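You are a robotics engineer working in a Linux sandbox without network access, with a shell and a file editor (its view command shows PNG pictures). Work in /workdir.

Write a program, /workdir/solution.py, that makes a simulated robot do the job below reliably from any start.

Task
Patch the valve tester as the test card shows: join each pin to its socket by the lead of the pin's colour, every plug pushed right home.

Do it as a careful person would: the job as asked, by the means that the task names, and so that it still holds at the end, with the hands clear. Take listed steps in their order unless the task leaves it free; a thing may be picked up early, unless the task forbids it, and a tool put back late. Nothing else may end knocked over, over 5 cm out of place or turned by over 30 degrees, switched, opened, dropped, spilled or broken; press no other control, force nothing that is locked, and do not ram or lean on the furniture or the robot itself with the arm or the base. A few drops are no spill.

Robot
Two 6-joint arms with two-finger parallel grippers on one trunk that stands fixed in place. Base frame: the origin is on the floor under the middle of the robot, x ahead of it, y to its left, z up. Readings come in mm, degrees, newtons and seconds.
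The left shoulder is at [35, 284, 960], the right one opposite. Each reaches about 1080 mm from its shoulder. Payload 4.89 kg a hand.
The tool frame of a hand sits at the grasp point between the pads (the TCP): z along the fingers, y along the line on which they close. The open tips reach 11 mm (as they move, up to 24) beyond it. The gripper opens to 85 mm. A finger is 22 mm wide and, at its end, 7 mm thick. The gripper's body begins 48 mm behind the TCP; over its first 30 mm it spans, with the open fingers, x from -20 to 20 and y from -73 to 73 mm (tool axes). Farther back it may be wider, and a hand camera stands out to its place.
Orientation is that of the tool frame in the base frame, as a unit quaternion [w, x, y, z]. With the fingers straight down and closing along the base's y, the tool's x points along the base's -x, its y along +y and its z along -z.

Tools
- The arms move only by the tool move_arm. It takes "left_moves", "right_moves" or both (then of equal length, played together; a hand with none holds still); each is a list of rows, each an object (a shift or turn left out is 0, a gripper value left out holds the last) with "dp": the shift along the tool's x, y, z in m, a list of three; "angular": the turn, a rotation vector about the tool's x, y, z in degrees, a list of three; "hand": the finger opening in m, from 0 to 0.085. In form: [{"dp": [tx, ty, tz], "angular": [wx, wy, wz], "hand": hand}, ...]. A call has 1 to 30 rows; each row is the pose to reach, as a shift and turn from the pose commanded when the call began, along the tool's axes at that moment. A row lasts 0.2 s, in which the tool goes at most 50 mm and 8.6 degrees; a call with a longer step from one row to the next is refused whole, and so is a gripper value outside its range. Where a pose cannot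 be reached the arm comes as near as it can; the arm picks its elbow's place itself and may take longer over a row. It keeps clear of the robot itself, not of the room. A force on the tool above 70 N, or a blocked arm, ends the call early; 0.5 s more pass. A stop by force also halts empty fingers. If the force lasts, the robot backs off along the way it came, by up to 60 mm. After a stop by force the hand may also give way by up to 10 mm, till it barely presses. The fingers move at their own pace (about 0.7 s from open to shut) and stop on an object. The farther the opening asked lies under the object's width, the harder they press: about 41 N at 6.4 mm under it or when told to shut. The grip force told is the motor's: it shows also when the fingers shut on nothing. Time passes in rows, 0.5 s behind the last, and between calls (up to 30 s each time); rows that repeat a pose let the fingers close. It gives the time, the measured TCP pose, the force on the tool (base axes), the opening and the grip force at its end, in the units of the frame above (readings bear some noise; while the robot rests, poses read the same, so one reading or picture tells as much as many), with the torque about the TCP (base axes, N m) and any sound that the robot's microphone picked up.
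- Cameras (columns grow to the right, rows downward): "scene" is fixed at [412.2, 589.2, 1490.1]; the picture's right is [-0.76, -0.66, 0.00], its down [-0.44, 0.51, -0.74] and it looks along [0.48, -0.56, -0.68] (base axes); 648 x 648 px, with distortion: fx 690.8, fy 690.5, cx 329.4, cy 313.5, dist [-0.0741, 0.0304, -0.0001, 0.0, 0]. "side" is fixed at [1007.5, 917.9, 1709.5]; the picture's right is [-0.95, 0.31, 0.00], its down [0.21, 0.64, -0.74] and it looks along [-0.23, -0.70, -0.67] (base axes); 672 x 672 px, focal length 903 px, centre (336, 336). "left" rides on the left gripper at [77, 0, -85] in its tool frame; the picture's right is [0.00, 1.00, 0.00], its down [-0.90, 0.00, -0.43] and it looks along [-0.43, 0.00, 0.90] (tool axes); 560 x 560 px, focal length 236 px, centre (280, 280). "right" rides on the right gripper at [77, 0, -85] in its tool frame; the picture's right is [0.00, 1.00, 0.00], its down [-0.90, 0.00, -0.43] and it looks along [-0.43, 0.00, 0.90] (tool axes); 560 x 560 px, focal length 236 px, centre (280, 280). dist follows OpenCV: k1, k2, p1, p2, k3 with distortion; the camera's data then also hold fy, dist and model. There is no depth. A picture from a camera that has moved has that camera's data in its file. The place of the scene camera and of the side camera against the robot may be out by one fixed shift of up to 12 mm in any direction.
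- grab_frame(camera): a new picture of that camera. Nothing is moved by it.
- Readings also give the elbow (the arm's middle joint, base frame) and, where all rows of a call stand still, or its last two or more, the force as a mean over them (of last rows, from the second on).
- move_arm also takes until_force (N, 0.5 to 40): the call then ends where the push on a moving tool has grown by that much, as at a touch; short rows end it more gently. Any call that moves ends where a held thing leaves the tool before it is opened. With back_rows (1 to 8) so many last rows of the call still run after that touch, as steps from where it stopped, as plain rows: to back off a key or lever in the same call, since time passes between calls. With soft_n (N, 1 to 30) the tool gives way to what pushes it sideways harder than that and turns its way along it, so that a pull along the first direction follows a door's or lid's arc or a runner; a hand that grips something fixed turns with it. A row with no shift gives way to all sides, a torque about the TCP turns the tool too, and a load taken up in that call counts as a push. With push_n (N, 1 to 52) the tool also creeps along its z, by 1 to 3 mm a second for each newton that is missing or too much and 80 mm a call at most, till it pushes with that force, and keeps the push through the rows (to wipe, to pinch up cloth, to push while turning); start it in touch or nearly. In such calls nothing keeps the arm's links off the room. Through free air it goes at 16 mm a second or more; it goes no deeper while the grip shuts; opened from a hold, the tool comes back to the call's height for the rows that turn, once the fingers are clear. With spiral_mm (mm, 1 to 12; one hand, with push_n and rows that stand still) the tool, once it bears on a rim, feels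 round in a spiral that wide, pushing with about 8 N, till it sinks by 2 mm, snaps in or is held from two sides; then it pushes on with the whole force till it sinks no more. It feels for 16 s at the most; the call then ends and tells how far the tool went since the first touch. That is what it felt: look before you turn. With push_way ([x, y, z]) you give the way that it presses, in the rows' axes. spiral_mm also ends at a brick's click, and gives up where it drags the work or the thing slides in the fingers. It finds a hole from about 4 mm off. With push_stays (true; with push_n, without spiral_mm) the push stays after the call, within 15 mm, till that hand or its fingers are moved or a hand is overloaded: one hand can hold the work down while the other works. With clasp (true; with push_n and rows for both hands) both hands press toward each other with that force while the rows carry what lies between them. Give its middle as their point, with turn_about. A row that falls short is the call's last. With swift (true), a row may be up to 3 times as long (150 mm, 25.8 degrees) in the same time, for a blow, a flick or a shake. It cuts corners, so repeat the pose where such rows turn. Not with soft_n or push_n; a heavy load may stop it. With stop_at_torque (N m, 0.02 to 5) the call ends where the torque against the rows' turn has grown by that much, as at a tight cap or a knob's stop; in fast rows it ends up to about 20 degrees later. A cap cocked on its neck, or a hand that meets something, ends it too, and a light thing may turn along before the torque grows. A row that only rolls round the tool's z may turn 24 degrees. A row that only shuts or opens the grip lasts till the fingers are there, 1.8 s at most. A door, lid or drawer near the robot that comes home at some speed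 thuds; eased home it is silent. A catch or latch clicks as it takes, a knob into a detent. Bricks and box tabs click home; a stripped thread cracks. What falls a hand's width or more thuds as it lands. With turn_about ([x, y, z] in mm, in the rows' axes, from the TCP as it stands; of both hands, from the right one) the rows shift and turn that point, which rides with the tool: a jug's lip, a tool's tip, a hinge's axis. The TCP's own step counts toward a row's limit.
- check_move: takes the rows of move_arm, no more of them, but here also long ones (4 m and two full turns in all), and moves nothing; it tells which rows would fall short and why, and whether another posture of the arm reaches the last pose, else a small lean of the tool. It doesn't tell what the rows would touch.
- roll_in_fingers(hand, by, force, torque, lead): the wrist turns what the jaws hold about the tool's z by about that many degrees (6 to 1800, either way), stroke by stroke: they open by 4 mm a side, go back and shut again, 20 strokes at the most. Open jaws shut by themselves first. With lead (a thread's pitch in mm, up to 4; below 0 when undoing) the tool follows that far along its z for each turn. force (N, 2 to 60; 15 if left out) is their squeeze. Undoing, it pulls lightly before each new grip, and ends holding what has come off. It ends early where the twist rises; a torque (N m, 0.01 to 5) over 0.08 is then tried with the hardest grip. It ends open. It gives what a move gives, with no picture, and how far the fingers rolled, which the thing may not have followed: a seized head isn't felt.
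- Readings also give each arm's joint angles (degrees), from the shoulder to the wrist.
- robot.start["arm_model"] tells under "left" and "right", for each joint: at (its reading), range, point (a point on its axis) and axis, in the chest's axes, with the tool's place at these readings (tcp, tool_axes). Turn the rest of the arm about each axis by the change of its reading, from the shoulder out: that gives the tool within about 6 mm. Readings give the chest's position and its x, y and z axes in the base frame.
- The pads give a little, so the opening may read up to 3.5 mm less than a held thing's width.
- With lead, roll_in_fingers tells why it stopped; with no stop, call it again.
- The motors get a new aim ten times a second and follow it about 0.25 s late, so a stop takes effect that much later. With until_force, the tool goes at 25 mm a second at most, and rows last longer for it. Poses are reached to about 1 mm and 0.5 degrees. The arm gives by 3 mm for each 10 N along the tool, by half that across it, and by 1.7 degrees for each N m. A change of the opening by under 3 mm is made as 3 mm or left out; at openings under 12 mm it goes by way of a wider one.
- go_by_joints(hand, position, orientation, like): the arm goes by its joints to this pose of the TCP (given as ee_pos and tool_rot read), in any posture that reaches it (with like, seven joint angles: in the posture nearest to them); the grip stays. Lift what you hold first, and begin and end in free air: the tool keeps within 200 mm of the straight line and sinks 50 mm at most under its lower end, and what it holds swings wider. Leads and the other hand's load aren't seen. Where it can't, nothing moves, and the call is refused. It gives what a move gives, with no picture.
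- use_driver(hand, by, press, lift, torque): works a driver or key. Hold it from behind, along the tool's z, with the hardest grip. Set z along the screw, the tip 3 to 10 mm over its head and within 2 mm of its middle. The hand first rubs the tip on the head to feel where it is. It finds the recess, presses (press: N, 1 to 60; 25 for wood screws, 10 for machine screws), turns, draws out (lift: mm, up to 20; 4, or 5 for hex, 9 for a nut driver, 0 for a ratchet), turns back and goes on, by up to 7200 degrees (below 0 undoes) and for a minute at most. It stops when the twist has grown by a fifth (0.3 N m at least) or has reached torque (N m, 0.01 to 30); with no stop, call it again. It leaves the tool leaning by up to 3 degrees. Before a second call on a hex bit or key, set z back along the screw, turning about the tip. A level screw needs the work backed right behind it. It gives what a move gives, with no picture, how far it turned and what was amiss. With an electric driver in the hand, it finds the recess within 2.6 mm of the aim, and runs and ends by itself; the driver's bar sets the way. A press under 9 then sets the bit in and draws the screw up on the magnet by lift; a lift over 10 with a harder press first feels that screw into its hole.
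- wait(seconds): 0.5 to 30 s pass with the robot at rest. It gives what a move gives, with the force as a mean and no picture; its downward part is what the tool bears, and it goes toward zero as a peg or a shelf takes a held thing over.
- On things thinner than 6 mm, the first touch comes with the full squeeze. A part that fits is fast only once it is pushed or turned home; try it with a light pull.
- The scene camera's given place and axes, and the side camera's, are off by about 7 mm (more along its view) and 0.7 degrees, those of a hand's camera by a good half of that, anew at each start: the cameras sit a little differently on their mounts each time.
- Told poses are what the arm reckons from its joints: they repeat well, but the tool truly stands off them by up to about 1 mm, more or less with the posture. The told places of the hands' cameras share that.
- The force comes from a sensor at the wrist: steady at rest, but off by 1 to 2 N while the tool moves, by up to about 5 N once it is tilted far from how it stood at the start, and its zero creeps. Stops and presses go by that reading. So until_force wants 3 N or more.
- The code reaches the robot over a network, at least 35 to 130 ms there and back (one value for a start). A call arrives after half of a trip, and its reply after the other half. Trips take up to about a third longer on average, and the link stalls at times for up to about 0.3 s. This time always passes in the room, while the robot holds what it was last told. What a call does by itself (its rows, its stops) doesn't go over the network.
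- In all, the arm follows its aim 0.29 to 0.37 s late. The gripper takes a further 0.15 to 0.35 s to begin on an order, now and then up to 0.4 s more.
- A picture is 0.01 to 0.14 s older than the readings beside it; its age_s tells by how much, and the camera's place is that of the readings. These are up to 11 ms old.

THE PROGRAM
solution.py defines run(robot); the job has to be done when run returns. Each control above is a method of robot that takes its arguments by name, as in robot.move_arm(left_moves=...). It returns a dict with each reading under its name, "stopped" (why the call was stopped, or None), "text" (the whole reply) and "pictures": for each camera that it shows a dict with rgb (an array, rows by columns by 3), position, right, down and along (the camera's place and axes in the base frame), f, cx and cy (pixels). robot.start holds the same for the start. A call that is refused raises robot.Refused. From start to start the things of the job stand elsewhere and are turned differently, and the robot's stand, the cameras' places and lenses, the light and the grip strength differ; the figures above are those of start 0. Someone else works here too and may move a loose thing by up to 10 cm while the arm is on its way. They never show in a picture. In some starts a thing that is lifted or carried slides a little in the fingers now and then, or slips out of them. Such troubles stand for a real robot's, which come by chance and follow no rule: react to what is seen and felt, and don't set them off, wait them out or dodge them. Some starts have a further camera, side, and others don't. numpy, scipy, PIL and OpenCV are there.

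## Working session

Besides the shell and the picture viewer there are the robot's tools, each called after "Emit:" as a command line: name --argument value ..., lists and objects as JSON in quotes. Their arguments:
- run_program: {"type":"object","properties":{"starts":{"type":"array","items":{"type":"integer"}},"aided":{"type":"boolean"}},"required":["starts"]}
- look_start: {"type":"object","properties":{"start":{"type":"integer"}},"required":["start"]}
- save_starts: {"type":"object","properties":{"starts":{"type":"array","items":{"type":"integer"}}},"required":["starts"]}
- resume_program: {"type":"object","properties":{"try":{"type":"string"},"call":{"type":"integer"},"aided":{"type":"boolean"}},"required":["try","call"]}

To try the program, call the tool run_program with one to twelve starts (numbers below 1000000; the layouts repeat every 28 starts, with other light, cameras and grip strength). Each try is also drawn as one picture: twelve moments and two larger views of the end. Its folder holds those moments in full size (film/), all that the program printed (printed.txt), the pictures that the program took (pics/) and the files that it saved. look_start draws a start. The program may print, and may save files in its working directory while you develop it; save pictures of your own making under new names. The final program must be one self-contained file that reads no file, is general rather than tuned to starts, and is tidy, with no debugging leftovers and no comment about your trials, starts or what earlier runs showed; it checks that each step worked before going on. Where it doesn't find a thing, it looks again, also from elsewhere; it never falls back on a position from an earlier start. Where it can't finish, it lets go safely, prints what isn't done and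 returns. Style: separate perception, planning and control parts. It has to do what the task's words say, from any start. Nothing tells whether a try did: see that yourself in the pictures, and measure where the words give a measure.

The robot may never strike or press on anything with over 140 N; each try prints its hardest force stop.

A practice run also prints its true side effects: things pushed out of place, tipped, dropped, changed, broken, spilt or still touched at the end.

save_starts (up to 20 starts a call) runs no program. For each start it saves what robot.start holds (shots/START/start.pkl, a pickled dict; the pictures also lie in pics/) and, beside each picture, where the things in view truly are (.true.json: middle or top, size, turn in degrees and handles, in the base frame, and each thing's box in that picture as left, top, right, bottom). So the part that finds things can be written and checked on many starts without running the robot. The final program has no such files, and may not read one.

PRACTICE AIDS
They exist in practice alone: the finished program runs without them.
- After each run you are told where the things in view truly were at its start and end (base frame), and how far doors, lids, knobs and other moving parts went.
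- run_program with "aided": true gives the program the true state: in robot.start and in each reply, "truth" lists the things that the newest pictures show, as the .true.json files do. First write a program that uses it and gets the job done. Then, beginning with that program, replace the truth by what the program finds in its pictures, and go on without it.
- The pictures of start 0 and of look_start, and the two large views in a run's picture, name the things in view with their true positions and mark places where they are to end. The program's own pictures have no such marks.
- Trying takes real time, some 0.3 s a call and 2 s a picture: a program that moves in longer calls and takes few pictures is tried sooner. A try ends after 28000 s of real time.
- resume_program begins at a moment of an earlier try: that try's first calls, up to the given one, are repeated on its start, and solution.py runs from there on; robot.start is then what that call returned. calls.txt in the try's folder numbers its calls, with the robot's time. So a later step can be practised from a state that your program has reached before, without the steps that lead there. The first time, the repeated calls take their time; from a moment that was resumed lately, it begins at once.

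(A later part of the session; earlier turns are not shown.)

```bash
cd /workdir && python clean.py solution.py && wc -l solution.py && ls runs | tail -5 && cat src/80_job.py
```

```text
unused def run
2301 lines; longest 110 0 []
2300 solution.py
020_start1034
020_start1035
020_start88
021_start1011
022_start1011
# ========================================================================= the job

class Skill:
    """One part of the job, done with the hands."""

    def __init__(self, hands):
        self.hands, self.arms, self.plan, self.grips = hands, hands.arms, hands.plan, hands.grips


class Surveying(Skill):
    """Finds the tester, puts the cameras right, reads the card and looks over the bench."""

    def find_tester(self):
        self.plan.tester = self.plan.card = None
        for hand, y, spread in (("left", -40, 10), ("right", -160, 40), ("left", 160, 40)):
            for view in self.hands.views_from(hand, [Pose(np.array([740.0, y, 980.0]), FINGERS_DOWN)]):
                tester, score = search_tester(view, 781 + np.arange(-spread, spread + 1, 10))
                if score > 0.5:
                    self.plan.tester, self.plan.wall = tester, tester.origin[1] - 550
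                    return view
        raise Setback("the tester is not in sight")

    def measure_tester(self):
        """Fit the tester's place, the cameras' mounts and their colours; give the views of the panel."""
        views = [self.find_tester()]
        middle = self.plan.tester.origin + self.plan.tester.uphill * 25
        for hand, side in SIDE.items():
            views += self.hands.views_from(hand, [looking(middle, *place) for place in (
                (200, 5, 180, 0), (200, 22, 180, 0), (190, 35, 180 - 40 * side, -45 * side),
                (190, 30, 180 + 30 * side, 40 * side), (170, 50, 180, 0))])
        tester, mounts, counts, miss = calibrate(views, self.plan.tester)
        note("calibrated", tester.origin, tester.yaw, mounts, counts, miss)
        if miss > 1.0 or min(counts.values()) < 30:
            raise Setback("the views of the tester do not agree")
        self.plan.tester, self.arms.mounts = tester, mounts
        for hand in HANDS:
            self.arms.palettes[hand] = Palette([view for view in views if view.hand == hand], tester)
        dump("survey", (tester.origin, tester.yaw, self.arms.mounts, {h: p.__dict__ for h, p in self.arms.palettes.items()}))
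        return views

    def read_targets(self, panel):
        """The column of each colour's socket; while in doubt, look at the card and the labels again."""
        tester, views = self.plan.tester, []
        for ahead, aside, rise, doubt in ((-10, 70, 240, 0.05), (20, 10, 280, 0.04), (-40, 130, 210, 0.01)):
            for hand in HANDS[::-1]:
                views += self.hands.views_from(hand, [
                    Pose(tester.origin + (ahead, aside * SIDE[hand], rise), leaning(70, -EX))])
            card, fit = find_card(views, tester) if views else (None, 0.0)
            note("card", card and card.origin, fit)
            if fit > 0.7:
                self.plan.card = card
                targets = read_card(views, card, panel, tester, doubt)
                if targets:
                    return targets
            for hand in HANDS:
                panel += self.hands.views_from(hand, [looking(tester.socket(1.4, column), 165, 15, 180, 0)
                                                      for column in (1, 4, 7)])
        raise Setback("the test card cannot be read")

    def look_over_bench(self):
        """Find the bench's ends, and give views of the leads on it."""
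        tester, views = self.plan.tester, []
        for hand, side in SIDE.items():
            views += self.hands.views_from(hand, [
                Pose(tester.origin + (ahead, 270 * side, 110), leaning(lean, -EX))
                for ahead, lean in ((-60, 5), (70, 20))])
        self.plan.front, self.plan.wall = bench_ends(views, tester)
        note("room", self.plan.card.origin, 0, self.plan.front, self.plan.wall)
        return views


class Lifting(Skill):
    """Finds a lying lead and lifts it by one plug."""

    def __init__(self, hands):
        super().__init__(hands)
        self.leads, self.levels, self.overviews, self.trace = {}, dict(USUAL_LEVELS), [], None
        self.misses, self.just_missed = [], False

    def take_stock(self, views):
        """Note the leads that the views show; give the pairs of which one has to wait for the other."""
        finds = lying_leads(views, self.plan.tester)
        self.leads = {colour: [find.plug for find in pair] for colour, pair in finds.items()}
        self.levels.update({colour: np.mean([find.level for find in pair]) for colour, pair in finds.items()})
        self.overviews = views
        note("leads", {c: [(round(f.fit, 2), f.plug.middle, round(f.level, 2)) for f in p] for c, p in finds.items()})
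        return waiting_leads(views, self.leads, self.plan.tester.bench)

    def plugs_in_view(self, view, colour, middle, reach):
        finds, twin = lying_plugs(view, colour, self.plan.tester, middle, reach), TWINS.get(colour)
        if twin and twin not in self.plan.patched:
            finds = [find for find in finds
                     if abs(find.level - self.levels[colour]) < abs(find.level - self.levels[twin])]
        return [find.plug for find in finds[:2]]

    def search(self, colour):
        """Look over the bench for a lead that is not where it was."""
        for hand, pose in self.plan.search_poses(self.plan.station() if self.trace is None else self.trace):
            for view in self.hands.views_from(hand, [pose]):
                self.leads[colour] = self.plugs_in_view(view, colour, view.tool.p, 300)
                if self.leads[colour]:
                    self.overviews.append(view)
                    return
        raise Setback("the lead is not in sight")

    def hindrance(self, view, pose, opening):
        """How much speaks against putting the fingers there: what lies under them, and misses near by."""
        nearness = [np.sum(np.divide(gap(pose, miss), (10, 15)) ** 2) for miss in self.misses]
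        return (25 * clutter_under(view, pose, opening, self.plan.tester.bench)
                + 6 * np.sum(np.exp(np.negative(nearness))))

    def aim_at_plug(self, colour):
        """Bring a hand over a plug of a lying lead: (hand, plug, pose, approach, view)."""
        hands, here, plugs = HANDS, None, self.leads.pop(colour)
        self.trace, view = plugs[0].middle, best_view(self.overviews[::-1], plugs)
        for attempt in range(4):
            def hindrance(plug, pose):
                moved = np.sum(np.divide(gap(here, pose), (100, 40))) if attempt else 0
                return self.hindrance(view, pose, OPEN_TO_PICK) + 15 * hemmed_in(view, plug) + moved

            hand, plug, pose, approach = self.plan.pick(hands, plugs, hindrance)
            note("pick", colour, plug, tilt_and_roll(pose.R), clutter_under(view, pose, OPEN_TO_PICK, self.plan.tester.bench))
            if attempt == 3 or attempt and np.all(np.less(gap(here, approach), (50, 15))):
                self.leads[colour] = plugs
                return hand, plug, pose, approach, view
            self.hands.rest(OTHER[hand])
            view = self.hands.view_from(hand, approach, openings={hand: OPEN_TO_AIM})
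            hands, here = [hand], view.tool
            plugs = self.plugs_in_view(view, colour, plug.middle, 150) or still_lying(view, colour, plugs)
            if not plugs:
                raise Setback("the lead is not where it was")

    def hover(self, hand, approach, pose, opening):
        """Bring the fingers from their approach to a little above a pose, and keep the way back."""
        above = shifted(pose, UP * 16)
        self.hands.trail = [{hand: approach}, {hand: shifted(pose, UP * 25)}]
        self.hands.go({hand: above}, pace=25, openings={hand: opening})
        self.hands.settle(hand, above)

    def lower(self, hand, pose):
        """Bring the fingertips down to a pose. False if they land on something thick."""
        self.arms.move({hand: pose}, pace=4, until_force=4)
        return self.arms.pose(hand).p[2] < pose.p[2] + 4.5

    def close_on(self, hand, plug, pose):
        """Grip a lying plug's barrel. The fingers close in above any lead beside it, to spare that."""
        narrow = min(LOOSE + 2 * FINGER_HALF_WIDTH * abs(plug.axis @ pose.R[:, 1]), OPEN_TO_PICK)
        return (self.lower(hand, shifted(pose, UP * 4.5)) and self.arms.grip(hand, narrow) < narrow + 4
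                and self.lower(hand, pose) and self.arms.pinch(hand))

    def make_room(self, hand, plug, view):
        """Part a plug from what crowds it: set the shut fingers between them, open them and sweep aside."""
        approach, pose, swept = self.plan.parting(hand, plug, crowded_side(view, plug),
                                                  lambda _, pose: self.hindrance(view, pose, SHUT))
        self.misses.append(pose)
        self.hands.go({hand: approach}, openings={hand: SHUT})
        self.hover(hand, approach, pose, SHUT)
        if self.lower(hand, pose):
            self.arms.grip(hand, OPEN_TO_AIM)
            self.arms.move({hand: shifted(self.arms.pose(hand), swept.p - pose.p)}, pace=5, until_force=5)
        peek(self, hand)
        self.hands.trail[-1] = {hand: shifted(self.arms.pose(hand), UP * 25)}
        self.hands.leave()

    def pick_up(self, colour):
        """Grip one plug of a lying lead and lift it; after a miss in a crowd, only make room for that."""
        if not self.leads.get(colour):
            self.search(colour)
        hand, plug, pose, approach, view = self.aim_at_plug(colour)
        missed, self.just_missed = self.just_missed, False
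        if missed and clutter_under(view, pose, OPEN_TO_PICK, self.plan.tester.bench) > 0.08:
            return self.make_room(hand, plug, view)
        self.hover(hand, approach, pose, OPEN_TO_PICK)
        if not self.close_on(hand, plug, pose):
            peek(self, hand)
            self.misses, self.just_missed = self.misses + [pose], True
            self.arms.grip(hand, max(OPEN_TO_PICK, self.arms.opening(hand) + 4))
            raise Setback("the fingers missed the plug")
        self.hands.note_grip(hand, plug)
        self.hands.badly_held.add(hand)
        self.misses = []
        del self.leads[colour]
        self.hands.leave()
        self.hands.check_grips()


class Passing(Skill):
    """Passes a lead from hand to hand, so that each gets a plug in a grip fit for the panel."""

    def __init__(self, hands):
        super().__init__(hands)
        self.misses = 0

    def present(self, hand):
        """Let the lead in this hand hang at the station."""
        grip = self.grips[hand]
        if np.linalg.norm(hanging_place(self.hands.held(hand)) - self.plan.station()) > 10:
            self.hands.rest(OTHER[hand])
            widths = {each: self.arms.opening(each) for each in HANDS}
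            self.hands.creep(*self.plan.lifting(self.arms.poses(), hand, grip, widths))
            self.hands.travel({hand: self.plan.holding(hand, grip)}, hanging=(hand, grip), pace=30)

    def watch_hanging(self, hand, colour):
        """Find the plug that hangs from the other hand, once it has stopped swinging."""
        middle, wanted = hanging_place(self.hands.held(OTHER[hand])), GOOD_FIT
        pairs = list(self.plan.watching(hand, middle, self.arms.pose(OTHER[hand])))
        for first, second in (2 * pairs)[:3]:
            self.hands.travel({hand: first}, openings={hand: OPEN_TO_TAKE})
            self.arms.wait(4)
            views = [self.arms.look(hand), self.hands.view_from(hand, second)]
            plug, fit = hanging_plug(views, colour, middle, (70, 70, 55))
            note("hanging", plug, fit, "expected", middle, "held", self.hands.held(OTHER[hand]))
            if fit > wanted:
                return plug, views
            middle, wanted = plug.middle if fit > FAINT_FIT else middle, FAINT_FIT
        raise Setback("no plug hangs from the hand")

    def take_hanging(self, hand, colour):
        """Take the plug that hangs from the other hand; after a miss, from another side."""
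        self.present(OTHER[hand])
        holder = self.arms.pose(OTHER[hand])
        veer, slant = ((0, 0), (20, 5), (-20, 5))[self.misses % 3]
        grip = slanted_grip(BEST_GRIP.slant + slant)
        self.misses += 1
        plug, views = self.watch_hanging(hand, colour)
        self.hands.go({hand: backed(self.plan.taking(hand, plug, grip, holder, veer), 50)}, pace=25)
        plug, fit = fit_plug(views + [self.arms.look(hand)], colour, plug, (2, 2, 2), (4, 4))
        note("refit", plug, fit)
        if fit < FAINT_FIT:
            raise Setback("the hanging plug does not keep still")
        pose = self.plan.taking(hand, plug, grip, holder, veer)
        self.hands.go({hand: pose}, pace=15)
        self.hands.settle(hand, pose)
        pinched = self.arms.pinch(hand)
        self.hands.note_grip(hand, plug)
        grip = held_plug([self.arms.look(hand)], self.grips[hand])
        note("TAKEN", pinched, grip.in_base(self.arms.pose(hand)), grip.slant, grip.tip - self.grips[hand].tip)
        if not (pinched and is_fit_to_plug(grip)):
            self.release(hand)
            raise Setback("the hanging plug was not caught well")
        self.grips[hand], self.misses = grip, 0

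    def let_hang(self, hand):
        """Lower this hand's plug under the other hand and let it go."""
        self.hands.swing(self.plan.letting_hang(hand, self.grips))
        self.release(hand)

    def release(self, hand):
        """Open the fingers and draw them back from a hanging plug."""
        self.grips.pop(hand)
        self.arms.grip(hand, OPEN_TO_TAKE)
        self.hands.go({hand: backed(self.arms.pose(hand), 60)}, pace=20)


class Plugging(Skill):
    """Brings held plugs to their sockets and pushes them home."""

    def __init__(self, hands):
        super().__init__(hands)
        self.seated = {colour: [] for colour in PIN_ROW}

    def check_tester(self, hand, mark):
        """Look whether the tester still stands where it did; if not, find it anew and start over."""
        view, before = self.arms.look(hand), self.plan.tester
        tester, count = follow_tester(view, before, mark, 4.0)
        note("tester", tester.origin - before.origin, tester.yaw - before.yaw, count)
        if count < 3:
            found, _ = search_tester(view, [before.origin[2]])
            if found:
                found, count = follow_tester(view, found, mark, 5.0)
                tester = found if count >= 4 else tester
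            note("searched", found and found.origin - before.origin, count)
        if np.linalg.norm(tester.socket(*mark) - before.socket(*mark)) > 4:
            self.plan.tester = Tester([*tester.origin[:2], before.origin[2]], tester.yaw)
            raise Setback("the tester has moved")

    def reject_grip(self, hand, reason):
        self.hands.badly_held.add(hand)
        raise Setback(reason)

    def depth(self, hand, tester):
        """How deep the held pin is in the panel."""
        return -float(tester.height(self.hands.held(hand).tip))
< truncated lines 293-302 >
...both of them are."""
        hover = self.arms.look(hand)
        tester, _ = follow_tester(hover, self.plan.tester, mark, 4.0)
        note("hover", tester.origin - self.plan.tester.origin, _)
        pose = plugging(tester, self.grips[hand], mark, azimuth, 10)
        self.hands.creep({hand: shifted(pose, pose.R[:, 1] * 5.5)})
        if self.sink(hand, tester, 12, 6) < -5:
            self.sink(hand, tester, 12, 12)
        touch = self.arms.look(hand)
        tester, _ = follow_tester(touch, tester, mark, 3.0)
        note("before", self.depth(hand, tester), self.grips[hand].tip, self.grips[hand].slant)
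        self.grips[hand] = held_plug([hover, touch], self.grips[hand], tester)
        note("touch", tester.origin - self.plan.tester.origin, _, self.grips[hand].tip, self.grips[hand].slant)
        touch.name and dump(touch.name[:4] + "_touch", (tester.origin, tester.yaw, tuple(self.grips[hand]), mark))
        if not is_fit_to_plug(self.grips[hand]):
            self.reject_grip(hand, "the plug has shifted in the fingers")
        if self.plan.plugging_margin(hand, self.grips[hand], mark, azimuth) < LEAST_MARGIN:
            raise Setback("the arm cannot push the plug home from this side")
        return tester

    def find_hole(self, hand, tester, mark, azimuth):
        """Dab with the held pin on its socket's middle and round it, until it goes in."""
        aim = plugging(tester, self.grips[hand], mark, azimuth, 2.5)
        ways = np.array([unit(across(aim.R[:, 0], tester.normal)), aim.R[:, 1]])
        for offset in DABS:
            lifted = shifted(self.arms.pose(hand), tester.normal * (2.5 + self.depth(hand, tester)))
            self.hands.go({hand: lifted}, {hand: shifted(aim, offset @ ways)}, pace=6)
            depths = [0.0, self.sink(hand, tester, 9, 7)]
            while depths[-2] + 0.5 < depths[-1] < 4:
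                depths.append(self.sink(hand, tester, 9, 9))
            note("DAB", offset, depths[1:], ways @ (self.hands.held(hand).tip - tester.socket(*mark)))
            if depths[-1] >= 4:
                return
        self.reject_grip(hand, "the pin does not find its hole")

    def regrip(self, hand, tester, mark):
        """Loosen the fingers, so that the hole sets its plug straight, and grip it again."""
        plug = Plug(tester.socket(*mark) - tester.normal * self.depth(hand, tester), -tester.normal)
        self.arms.grip(hand, LOOSE)
        self.arms.grip(hand, SHUT)
        self.hands.note_grip(hand, plug)

    def push_in(self, hand, tester, mark):
        """Push a plug whose pin is in its hole, harder and harder, until it snaps; tell the force."""
        for force in (24, 32, 40):
            depth = self.sink(hand, tester, PIN_END + 22, force)
            note("PUSH", force, depth, self.arms.heard("snap"))
            if self.arms.heard("snap"):
                return force
            if depth > 5.5:
                self.regrip(hand, tester, mark)
        if depth > 11:
            self.arms.press(hand, self.grips[hand].axis, 52)
        if not self.arms.heard("snap"):
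            self.reject_grip(hand, "the plug does not go home")
        return force

    def push_home(self, hand, tester, force, unloaded):
        """Push a plug that has snapped in, until it goes no deeper and the hand stays bearing on it.

        A hand gives way after a push, and may take the plug a little way back with it.
        """
        for _ in range(4):
            before = self.depth(hand, tester)
            gain = self.sink(hand, tester, before + 18, force) - before
            note("SEAT", before, gain, (self.arms.force(hand) - unloaded) @ tester.normal, self.arms.reading["stopped"] is not None)
            if abs(gain) < 0.5 and (self.arms.force(hand) - unloaded) @ tester.normal > -1:
                return

    def draw_back(self, hand):
        """Open the fingers and draw them out of the wiring."""
        self.grips.pop(hand, None)
        self.hands.trail = []
        self.arms.grip(hand, OPEN_AT_PANEL)
        back = {hand: backed(self.arms.pose(hand), 140)}
        self.arms.move(back, until_force=Hands.RESISTANCE)
        if self.arms.reading["stopped"]:
            self.shed(hand, [*self.plan.sheddings(hand, self.arms.pose(hand)), [back]])

    def shed(self, hand, ways):
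        """Try way after way, with a growing pull, to get rid of a lead that hangs on the fingers."""
        for force, way in product((7, 14, 22), ways):
            note("SHED"); peek(self, hand)
            self.arms.move(*way, until_force=force)
            if not self.arms.reading["stopped"]:
                return
        raise Caught("a lead hangs on the %s hand's fingers" % hand)

    def plug_in(self, hand, colour, mark, azimuth):
        """Push the held plug home from a little above its socket, and let it go."""
        above, unloaded = self.arms.pose(hand), self.arms.force(hand)
        try:
            tester = self.feel_panel(hand, mark, azimuth)
            self.find_hole(hand, tester, mark, azimuth)
            self.push_home(hand, tester, self.push_in(hand, tester, mark), unloaded)
        except Setback:
            peek(self, hand)
            pose, normal = self.arms.pose(hand), self.plan.tester.normal
            self.arms.move({hand: shifted(pose, normal * ((above.p - pose.p) @ normal))}, pace=5)
            raise
        peek(self, hand)
        self.seated[colour].append(mark)
        self.draw_back(hand)

    def plug_first(self, colour, marks):
        """Bring both plugs to the panel and plug one into the upper row."""
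        hand, (cost, azimuth), (other_cost, *_) = self.plan.sharing(self.grips, marks)
        note("ways", hand, cost, azimuth, other_cost)
        if max(cost, other_cost) >= NO_WAY:
            self.reject_grip(hand if cost >= NO_WAY else OTHER[hand],
                             "the plug cannot reach its socket as held")
        high, *stages = self.plan.entering(hand, self.grips[hand], marks[0], azimuth)
        self.hands.swing(high)
        self.check_tester(OTHER[hand], marks[0])
        self.hands.enter(stages)
        self.plug_in(hand, colour, marks[0], azimuth)

    def plug_second(self, colour, pin):
        """Plug the end that is still held into its pin, or into one on the way there."""
        (hand, grip), = self.grips.items()
        self.hands.rest(OTHER[hand])
        cost, azimuth, mark = self.plan.pin_way(hand, grip, pin)
        note("way", cost, azimuth, mark)
        if cost >= NO_WAY:
            self.reject_grip(hand, "the plug cannot reach its pin as held")
        before, *stages = self.plan.entering(hand, grip, mark, azimuth)
        self.hands.creep(before)
        self.check_tester(hand, mark)
        self.hands.enter(stages)
        self.plug_in(hand, colour, mark, azimuth)

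    def reach_seated(self, hand, mark, azimuth):
        """Bring the open fingers round a plug that stands in the panel; give the tester as seen there."""
        home = plugging(self.plan.tester, BEST_GRIP, mark, azimuth, -PIN_END)
        outward = self.plan.tester.uphill * (25 if mark[0] else -25)
        self.hands.travel({hand: shifted(backed(home, 140), outward)}, openings={hand: OPEN_AT_PANEL})
        self.check_tester(hand, mark)
        self.hands.enter([{hand: shifted(backed(home, 50), outward)}, {hand: backed(home, 50)}])
        tester, _ = follow_tester(self.arms.look(hand), self.plan.tester, mark, 4.0)
        self.hands.enter([{hand: plugging(tester, BEST_GRIP, mark, azimuth, -PIN_END)}])
        return tester

    def pull_out(self, colour, pin):
        """Take a lead's last plug out again: to move it on to its pin, or as its free end is lost."""
        mark, onward = self.seated[colour][-1], [pin] * (len(self.seated[colour]) == 2)
        costs = {hand: sum(self.plan.plugging_way(hand, BEST_GRIP, each)[0] for each in [mark] + onward)
                 for hand in HANDS if hand not in self.grips}
        hand = min(costs, key=costs.get)
        if costs[hand] >= NO_WAY:
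            raise Setback("the seated plug cannot be reached")
        _, azimuth = self.plan.plugging_way(hand, BEST_GRIP, mark)
        *ways_out, low = self.plan.entering(hand, BEST_GRIP, mark, azimuth)
        if self.grips:
            self.hands.creep({OTHER[hand]: low[OTHER[hand]]})
        else:
            self.hands.rest(OTHER[hand])
        tester = self.reach_seated(hand, mark, azimuth)
        gripped = self.arms.pinch(hand)
        if gripped:
            self.hands.note_grip(hand, Plug(tester.socket(*mark) - tester.normal * PIN_END, -tester.normal))
            self.arms.feel(hand, tester.normal * (PIN_END + LOW), 25)
            self.arms.pops -= self.arms.heard("pop")
        if not gripped or self.depth(hand, tester) > 0:
            self.draw_back(hand)
            raise Setback("the plug does not come out")
        peek(self, hand)
        self.seated[colour].remove(mark)
        self.hands.trail = [{each: stage[each] for each in self.grips} for stage in ways_out]
        self.hands.leave()

    def put_down(self):
        """Lower whatever the hands hold until it nearly lies, let go and draw back."""
        if self.grips:
            self.arms.move(self.plan.lowering(self.arms.poses(), self.grips), until_force=4)
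        for hand in list(self.grips):
            self.draw_back(hand)

    def inspect(self):
        """Look whether the seated plugs still cover their holes, and forget those that do not.

        A plug pops when it comes out, so after a pop less plain a sight will do.
        """
        tester, views, pops = self.plan.tester, [], self.arms.pops
        middle = tester.origin + tester.uphill * 25 + tester.normal * 30
        for hand, side in SIDE.items():
            views += self.hands.views_from(hand, [looking(middle, 270, 20, 180, 0),
                                                  looking(middle, 270, 35, 180 - 35 * side, -30 * side)])
        holes = sorted((hole_brightness(views, colour, tester, mark), colour, mark)
                       for colour, marks in self.seated.items() for mark in marks)
        note("holes", pops, holes)
        for level, colour, mark in holes[:max(pops, 1)]:
            if level < (0.4 if pops else 0.2):
                print("%s lead: a plug has come out" % colour)
                self.seated[colour].remove(mark)
        self.arms.pops = 0


class Job:
    """Surveys the bench, patches lead after lead, and checks the panel at the end."""

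    SURVEYS, ROUNDS, SETBACKS_A_LEAD, SETBACKS_IN_ALL = 3, 3, 10, 50

    def __init__(self, robot):
        self.arms, self.plan = Arms(robot), Planner(robot.start)
        self.hands = Hands(self.arms, self.plan)
        self.surveying, self.lifting = Surveying(self.hands), Lifting(self.hands)
        self.passing, self.plugging = Passing(self.hands), Plugging(self.hands)
        self.grips, self.seated = self.hands.grips, self.plugging.seated
        self.marks, self.setbacks = {}, 0

    def survey(self):
        """Find out where everything is and what the card asks; give the order of the leads."""
        for _ in range(self.SURVEYS):
            try:
                targets = self.surveying.read_targets(self.surveying.measure_tester())
                waits = self.lifting.take_stock(self.surveying.look_over_bench())
                break
            except Setback as setback:
                note("SETBACK survey", setback)
                print("survey: %s" % setback)
        else:
            raise Setback("the bench could not be surveyed")
        self.marks = {colour: ((1, targets[colour]), (0, column)) for column, colour in enumerate(PIN_ROW)}
        for colour in PIN_ROW[0], PIN_ROW[-1]:
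            waits |= self.plan.waiting_for(colour, self.marks[colour])
        note("order", patching_order(targets, waits), waits)
        return patching_order(targets, waits)

    def step(self, colour):
        """Do the next thing for a lead, by what the hands hold and what is plugged in."""
        badly_held = [hand for hand in self.grips if hand in self.hands.badly_held]
        if self.seated[colour] and self.grips and not badly_held:
            self.plugging.plug_second(colour, self.marks[colour][1])
        elif self.seated[colour]:
            self.plugging.pull_out(colour, self.marks[colour][1])
        elif not self.grips:
            self.lifting.pick_up(colour)
        elif len(self.grips) == 1:
            self.passing.take_hanging(OTHER[next(iter(self.grips))], colour)
        elif badly_held:
            self.passing.let_hang(badly_held[0])
        else:
            self.plugging.plug_first(colour, self.marks[colour])

    def recover(self):
        """Take stock of what the hands still hold, and bring them back into free air."""
        self.arms.wait(1)
        for hand in [hand for hand in self.grips if not self.arms.holds(hand)]:
            self.lifting.trace = self.hands.held(hand).middle
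            del self.grips[hand]
        self.hands.leave()

    def patch(self, colour):
        """Patch one lead, going on from wherever a setback leaves it; after too many, put it down."""
        self.plan.patched.pop(colour, None)
        limit = min(self.setbacks + self.SETBACKS_A_LEAD, self.SETBACKS_IN_ALL)
        while self.undone([colour]):
            if self.setbacks >= limit:
                return self.plugging.put_down()
            try:
                self.step(colour)
            except Setback as setback:
                note("SETBACK", colour, setback)
                print("%s lead: %s" % (colour, setback))
                peek(self, "left", "right", "scene")
                self.setbacks += 1
                self.recover()
        self.plan.patched[colour] = self.marks[colour]

    def undone(self, colours):
        return [colour for colour in colours if tuple(self.seated[colour]) != self.marks.get(colour)]

    def work(self):
        order = self.survey()
        for _ in range(self.ROUNDS):
            for colour in self.undone(order):
                self.patch(colour)
            self.plugging.inspect()
            if not self.undone(order):
                return

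    def withdraw(self):
        """Let go of whatever is still held, and take both hands away."""
        self.plugging.put_down()
        for hand in HANDS:
            self.hands.rest(hand)


def run(robot):
    job = Job(robot)
    for part in (job.work, job.withdraw):
        try:
            part()
        except Setback as setback:
            print("Stopped: %s." % setback)
        except Caught as caught:
            print("Stopped, since a harder pull would drag the tester: %s." % caught)
            break
        except (ArithmeticError, LookupError, ValueError, cv2.error) as error:
            print("Stopped, since a picture or a reading made no sense: %r." % error)
    undone = job.undone(PIN_ROW)
    print("Not patched: %s." % ", ".join(undone) if undone else "All nine leads are patched.")
```

```bash
cd /workdir && cp solution.py old/solution_023.py && rm -rf old/src_023 && cp -r src old/src_023 && grep -n "note(\|peek(\|dump(\|touch.name" solution.py | head; timeout 500 python dry.py 0.15 runs/019_start99 2>&1 | tail -15
```

```text
19_start99 23s {'sink': (7, 'yellow', 'left ball 21 at [591. 267. 812.]'), 'draw_back': (7, 'yellow', 'left ball 21 at [591. 267. 812.]')} {'the plug has shifted in the fingers': 1, 'a plug left the fingers': 3, 'the arm cannot push the plug home from this side': 1}
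```

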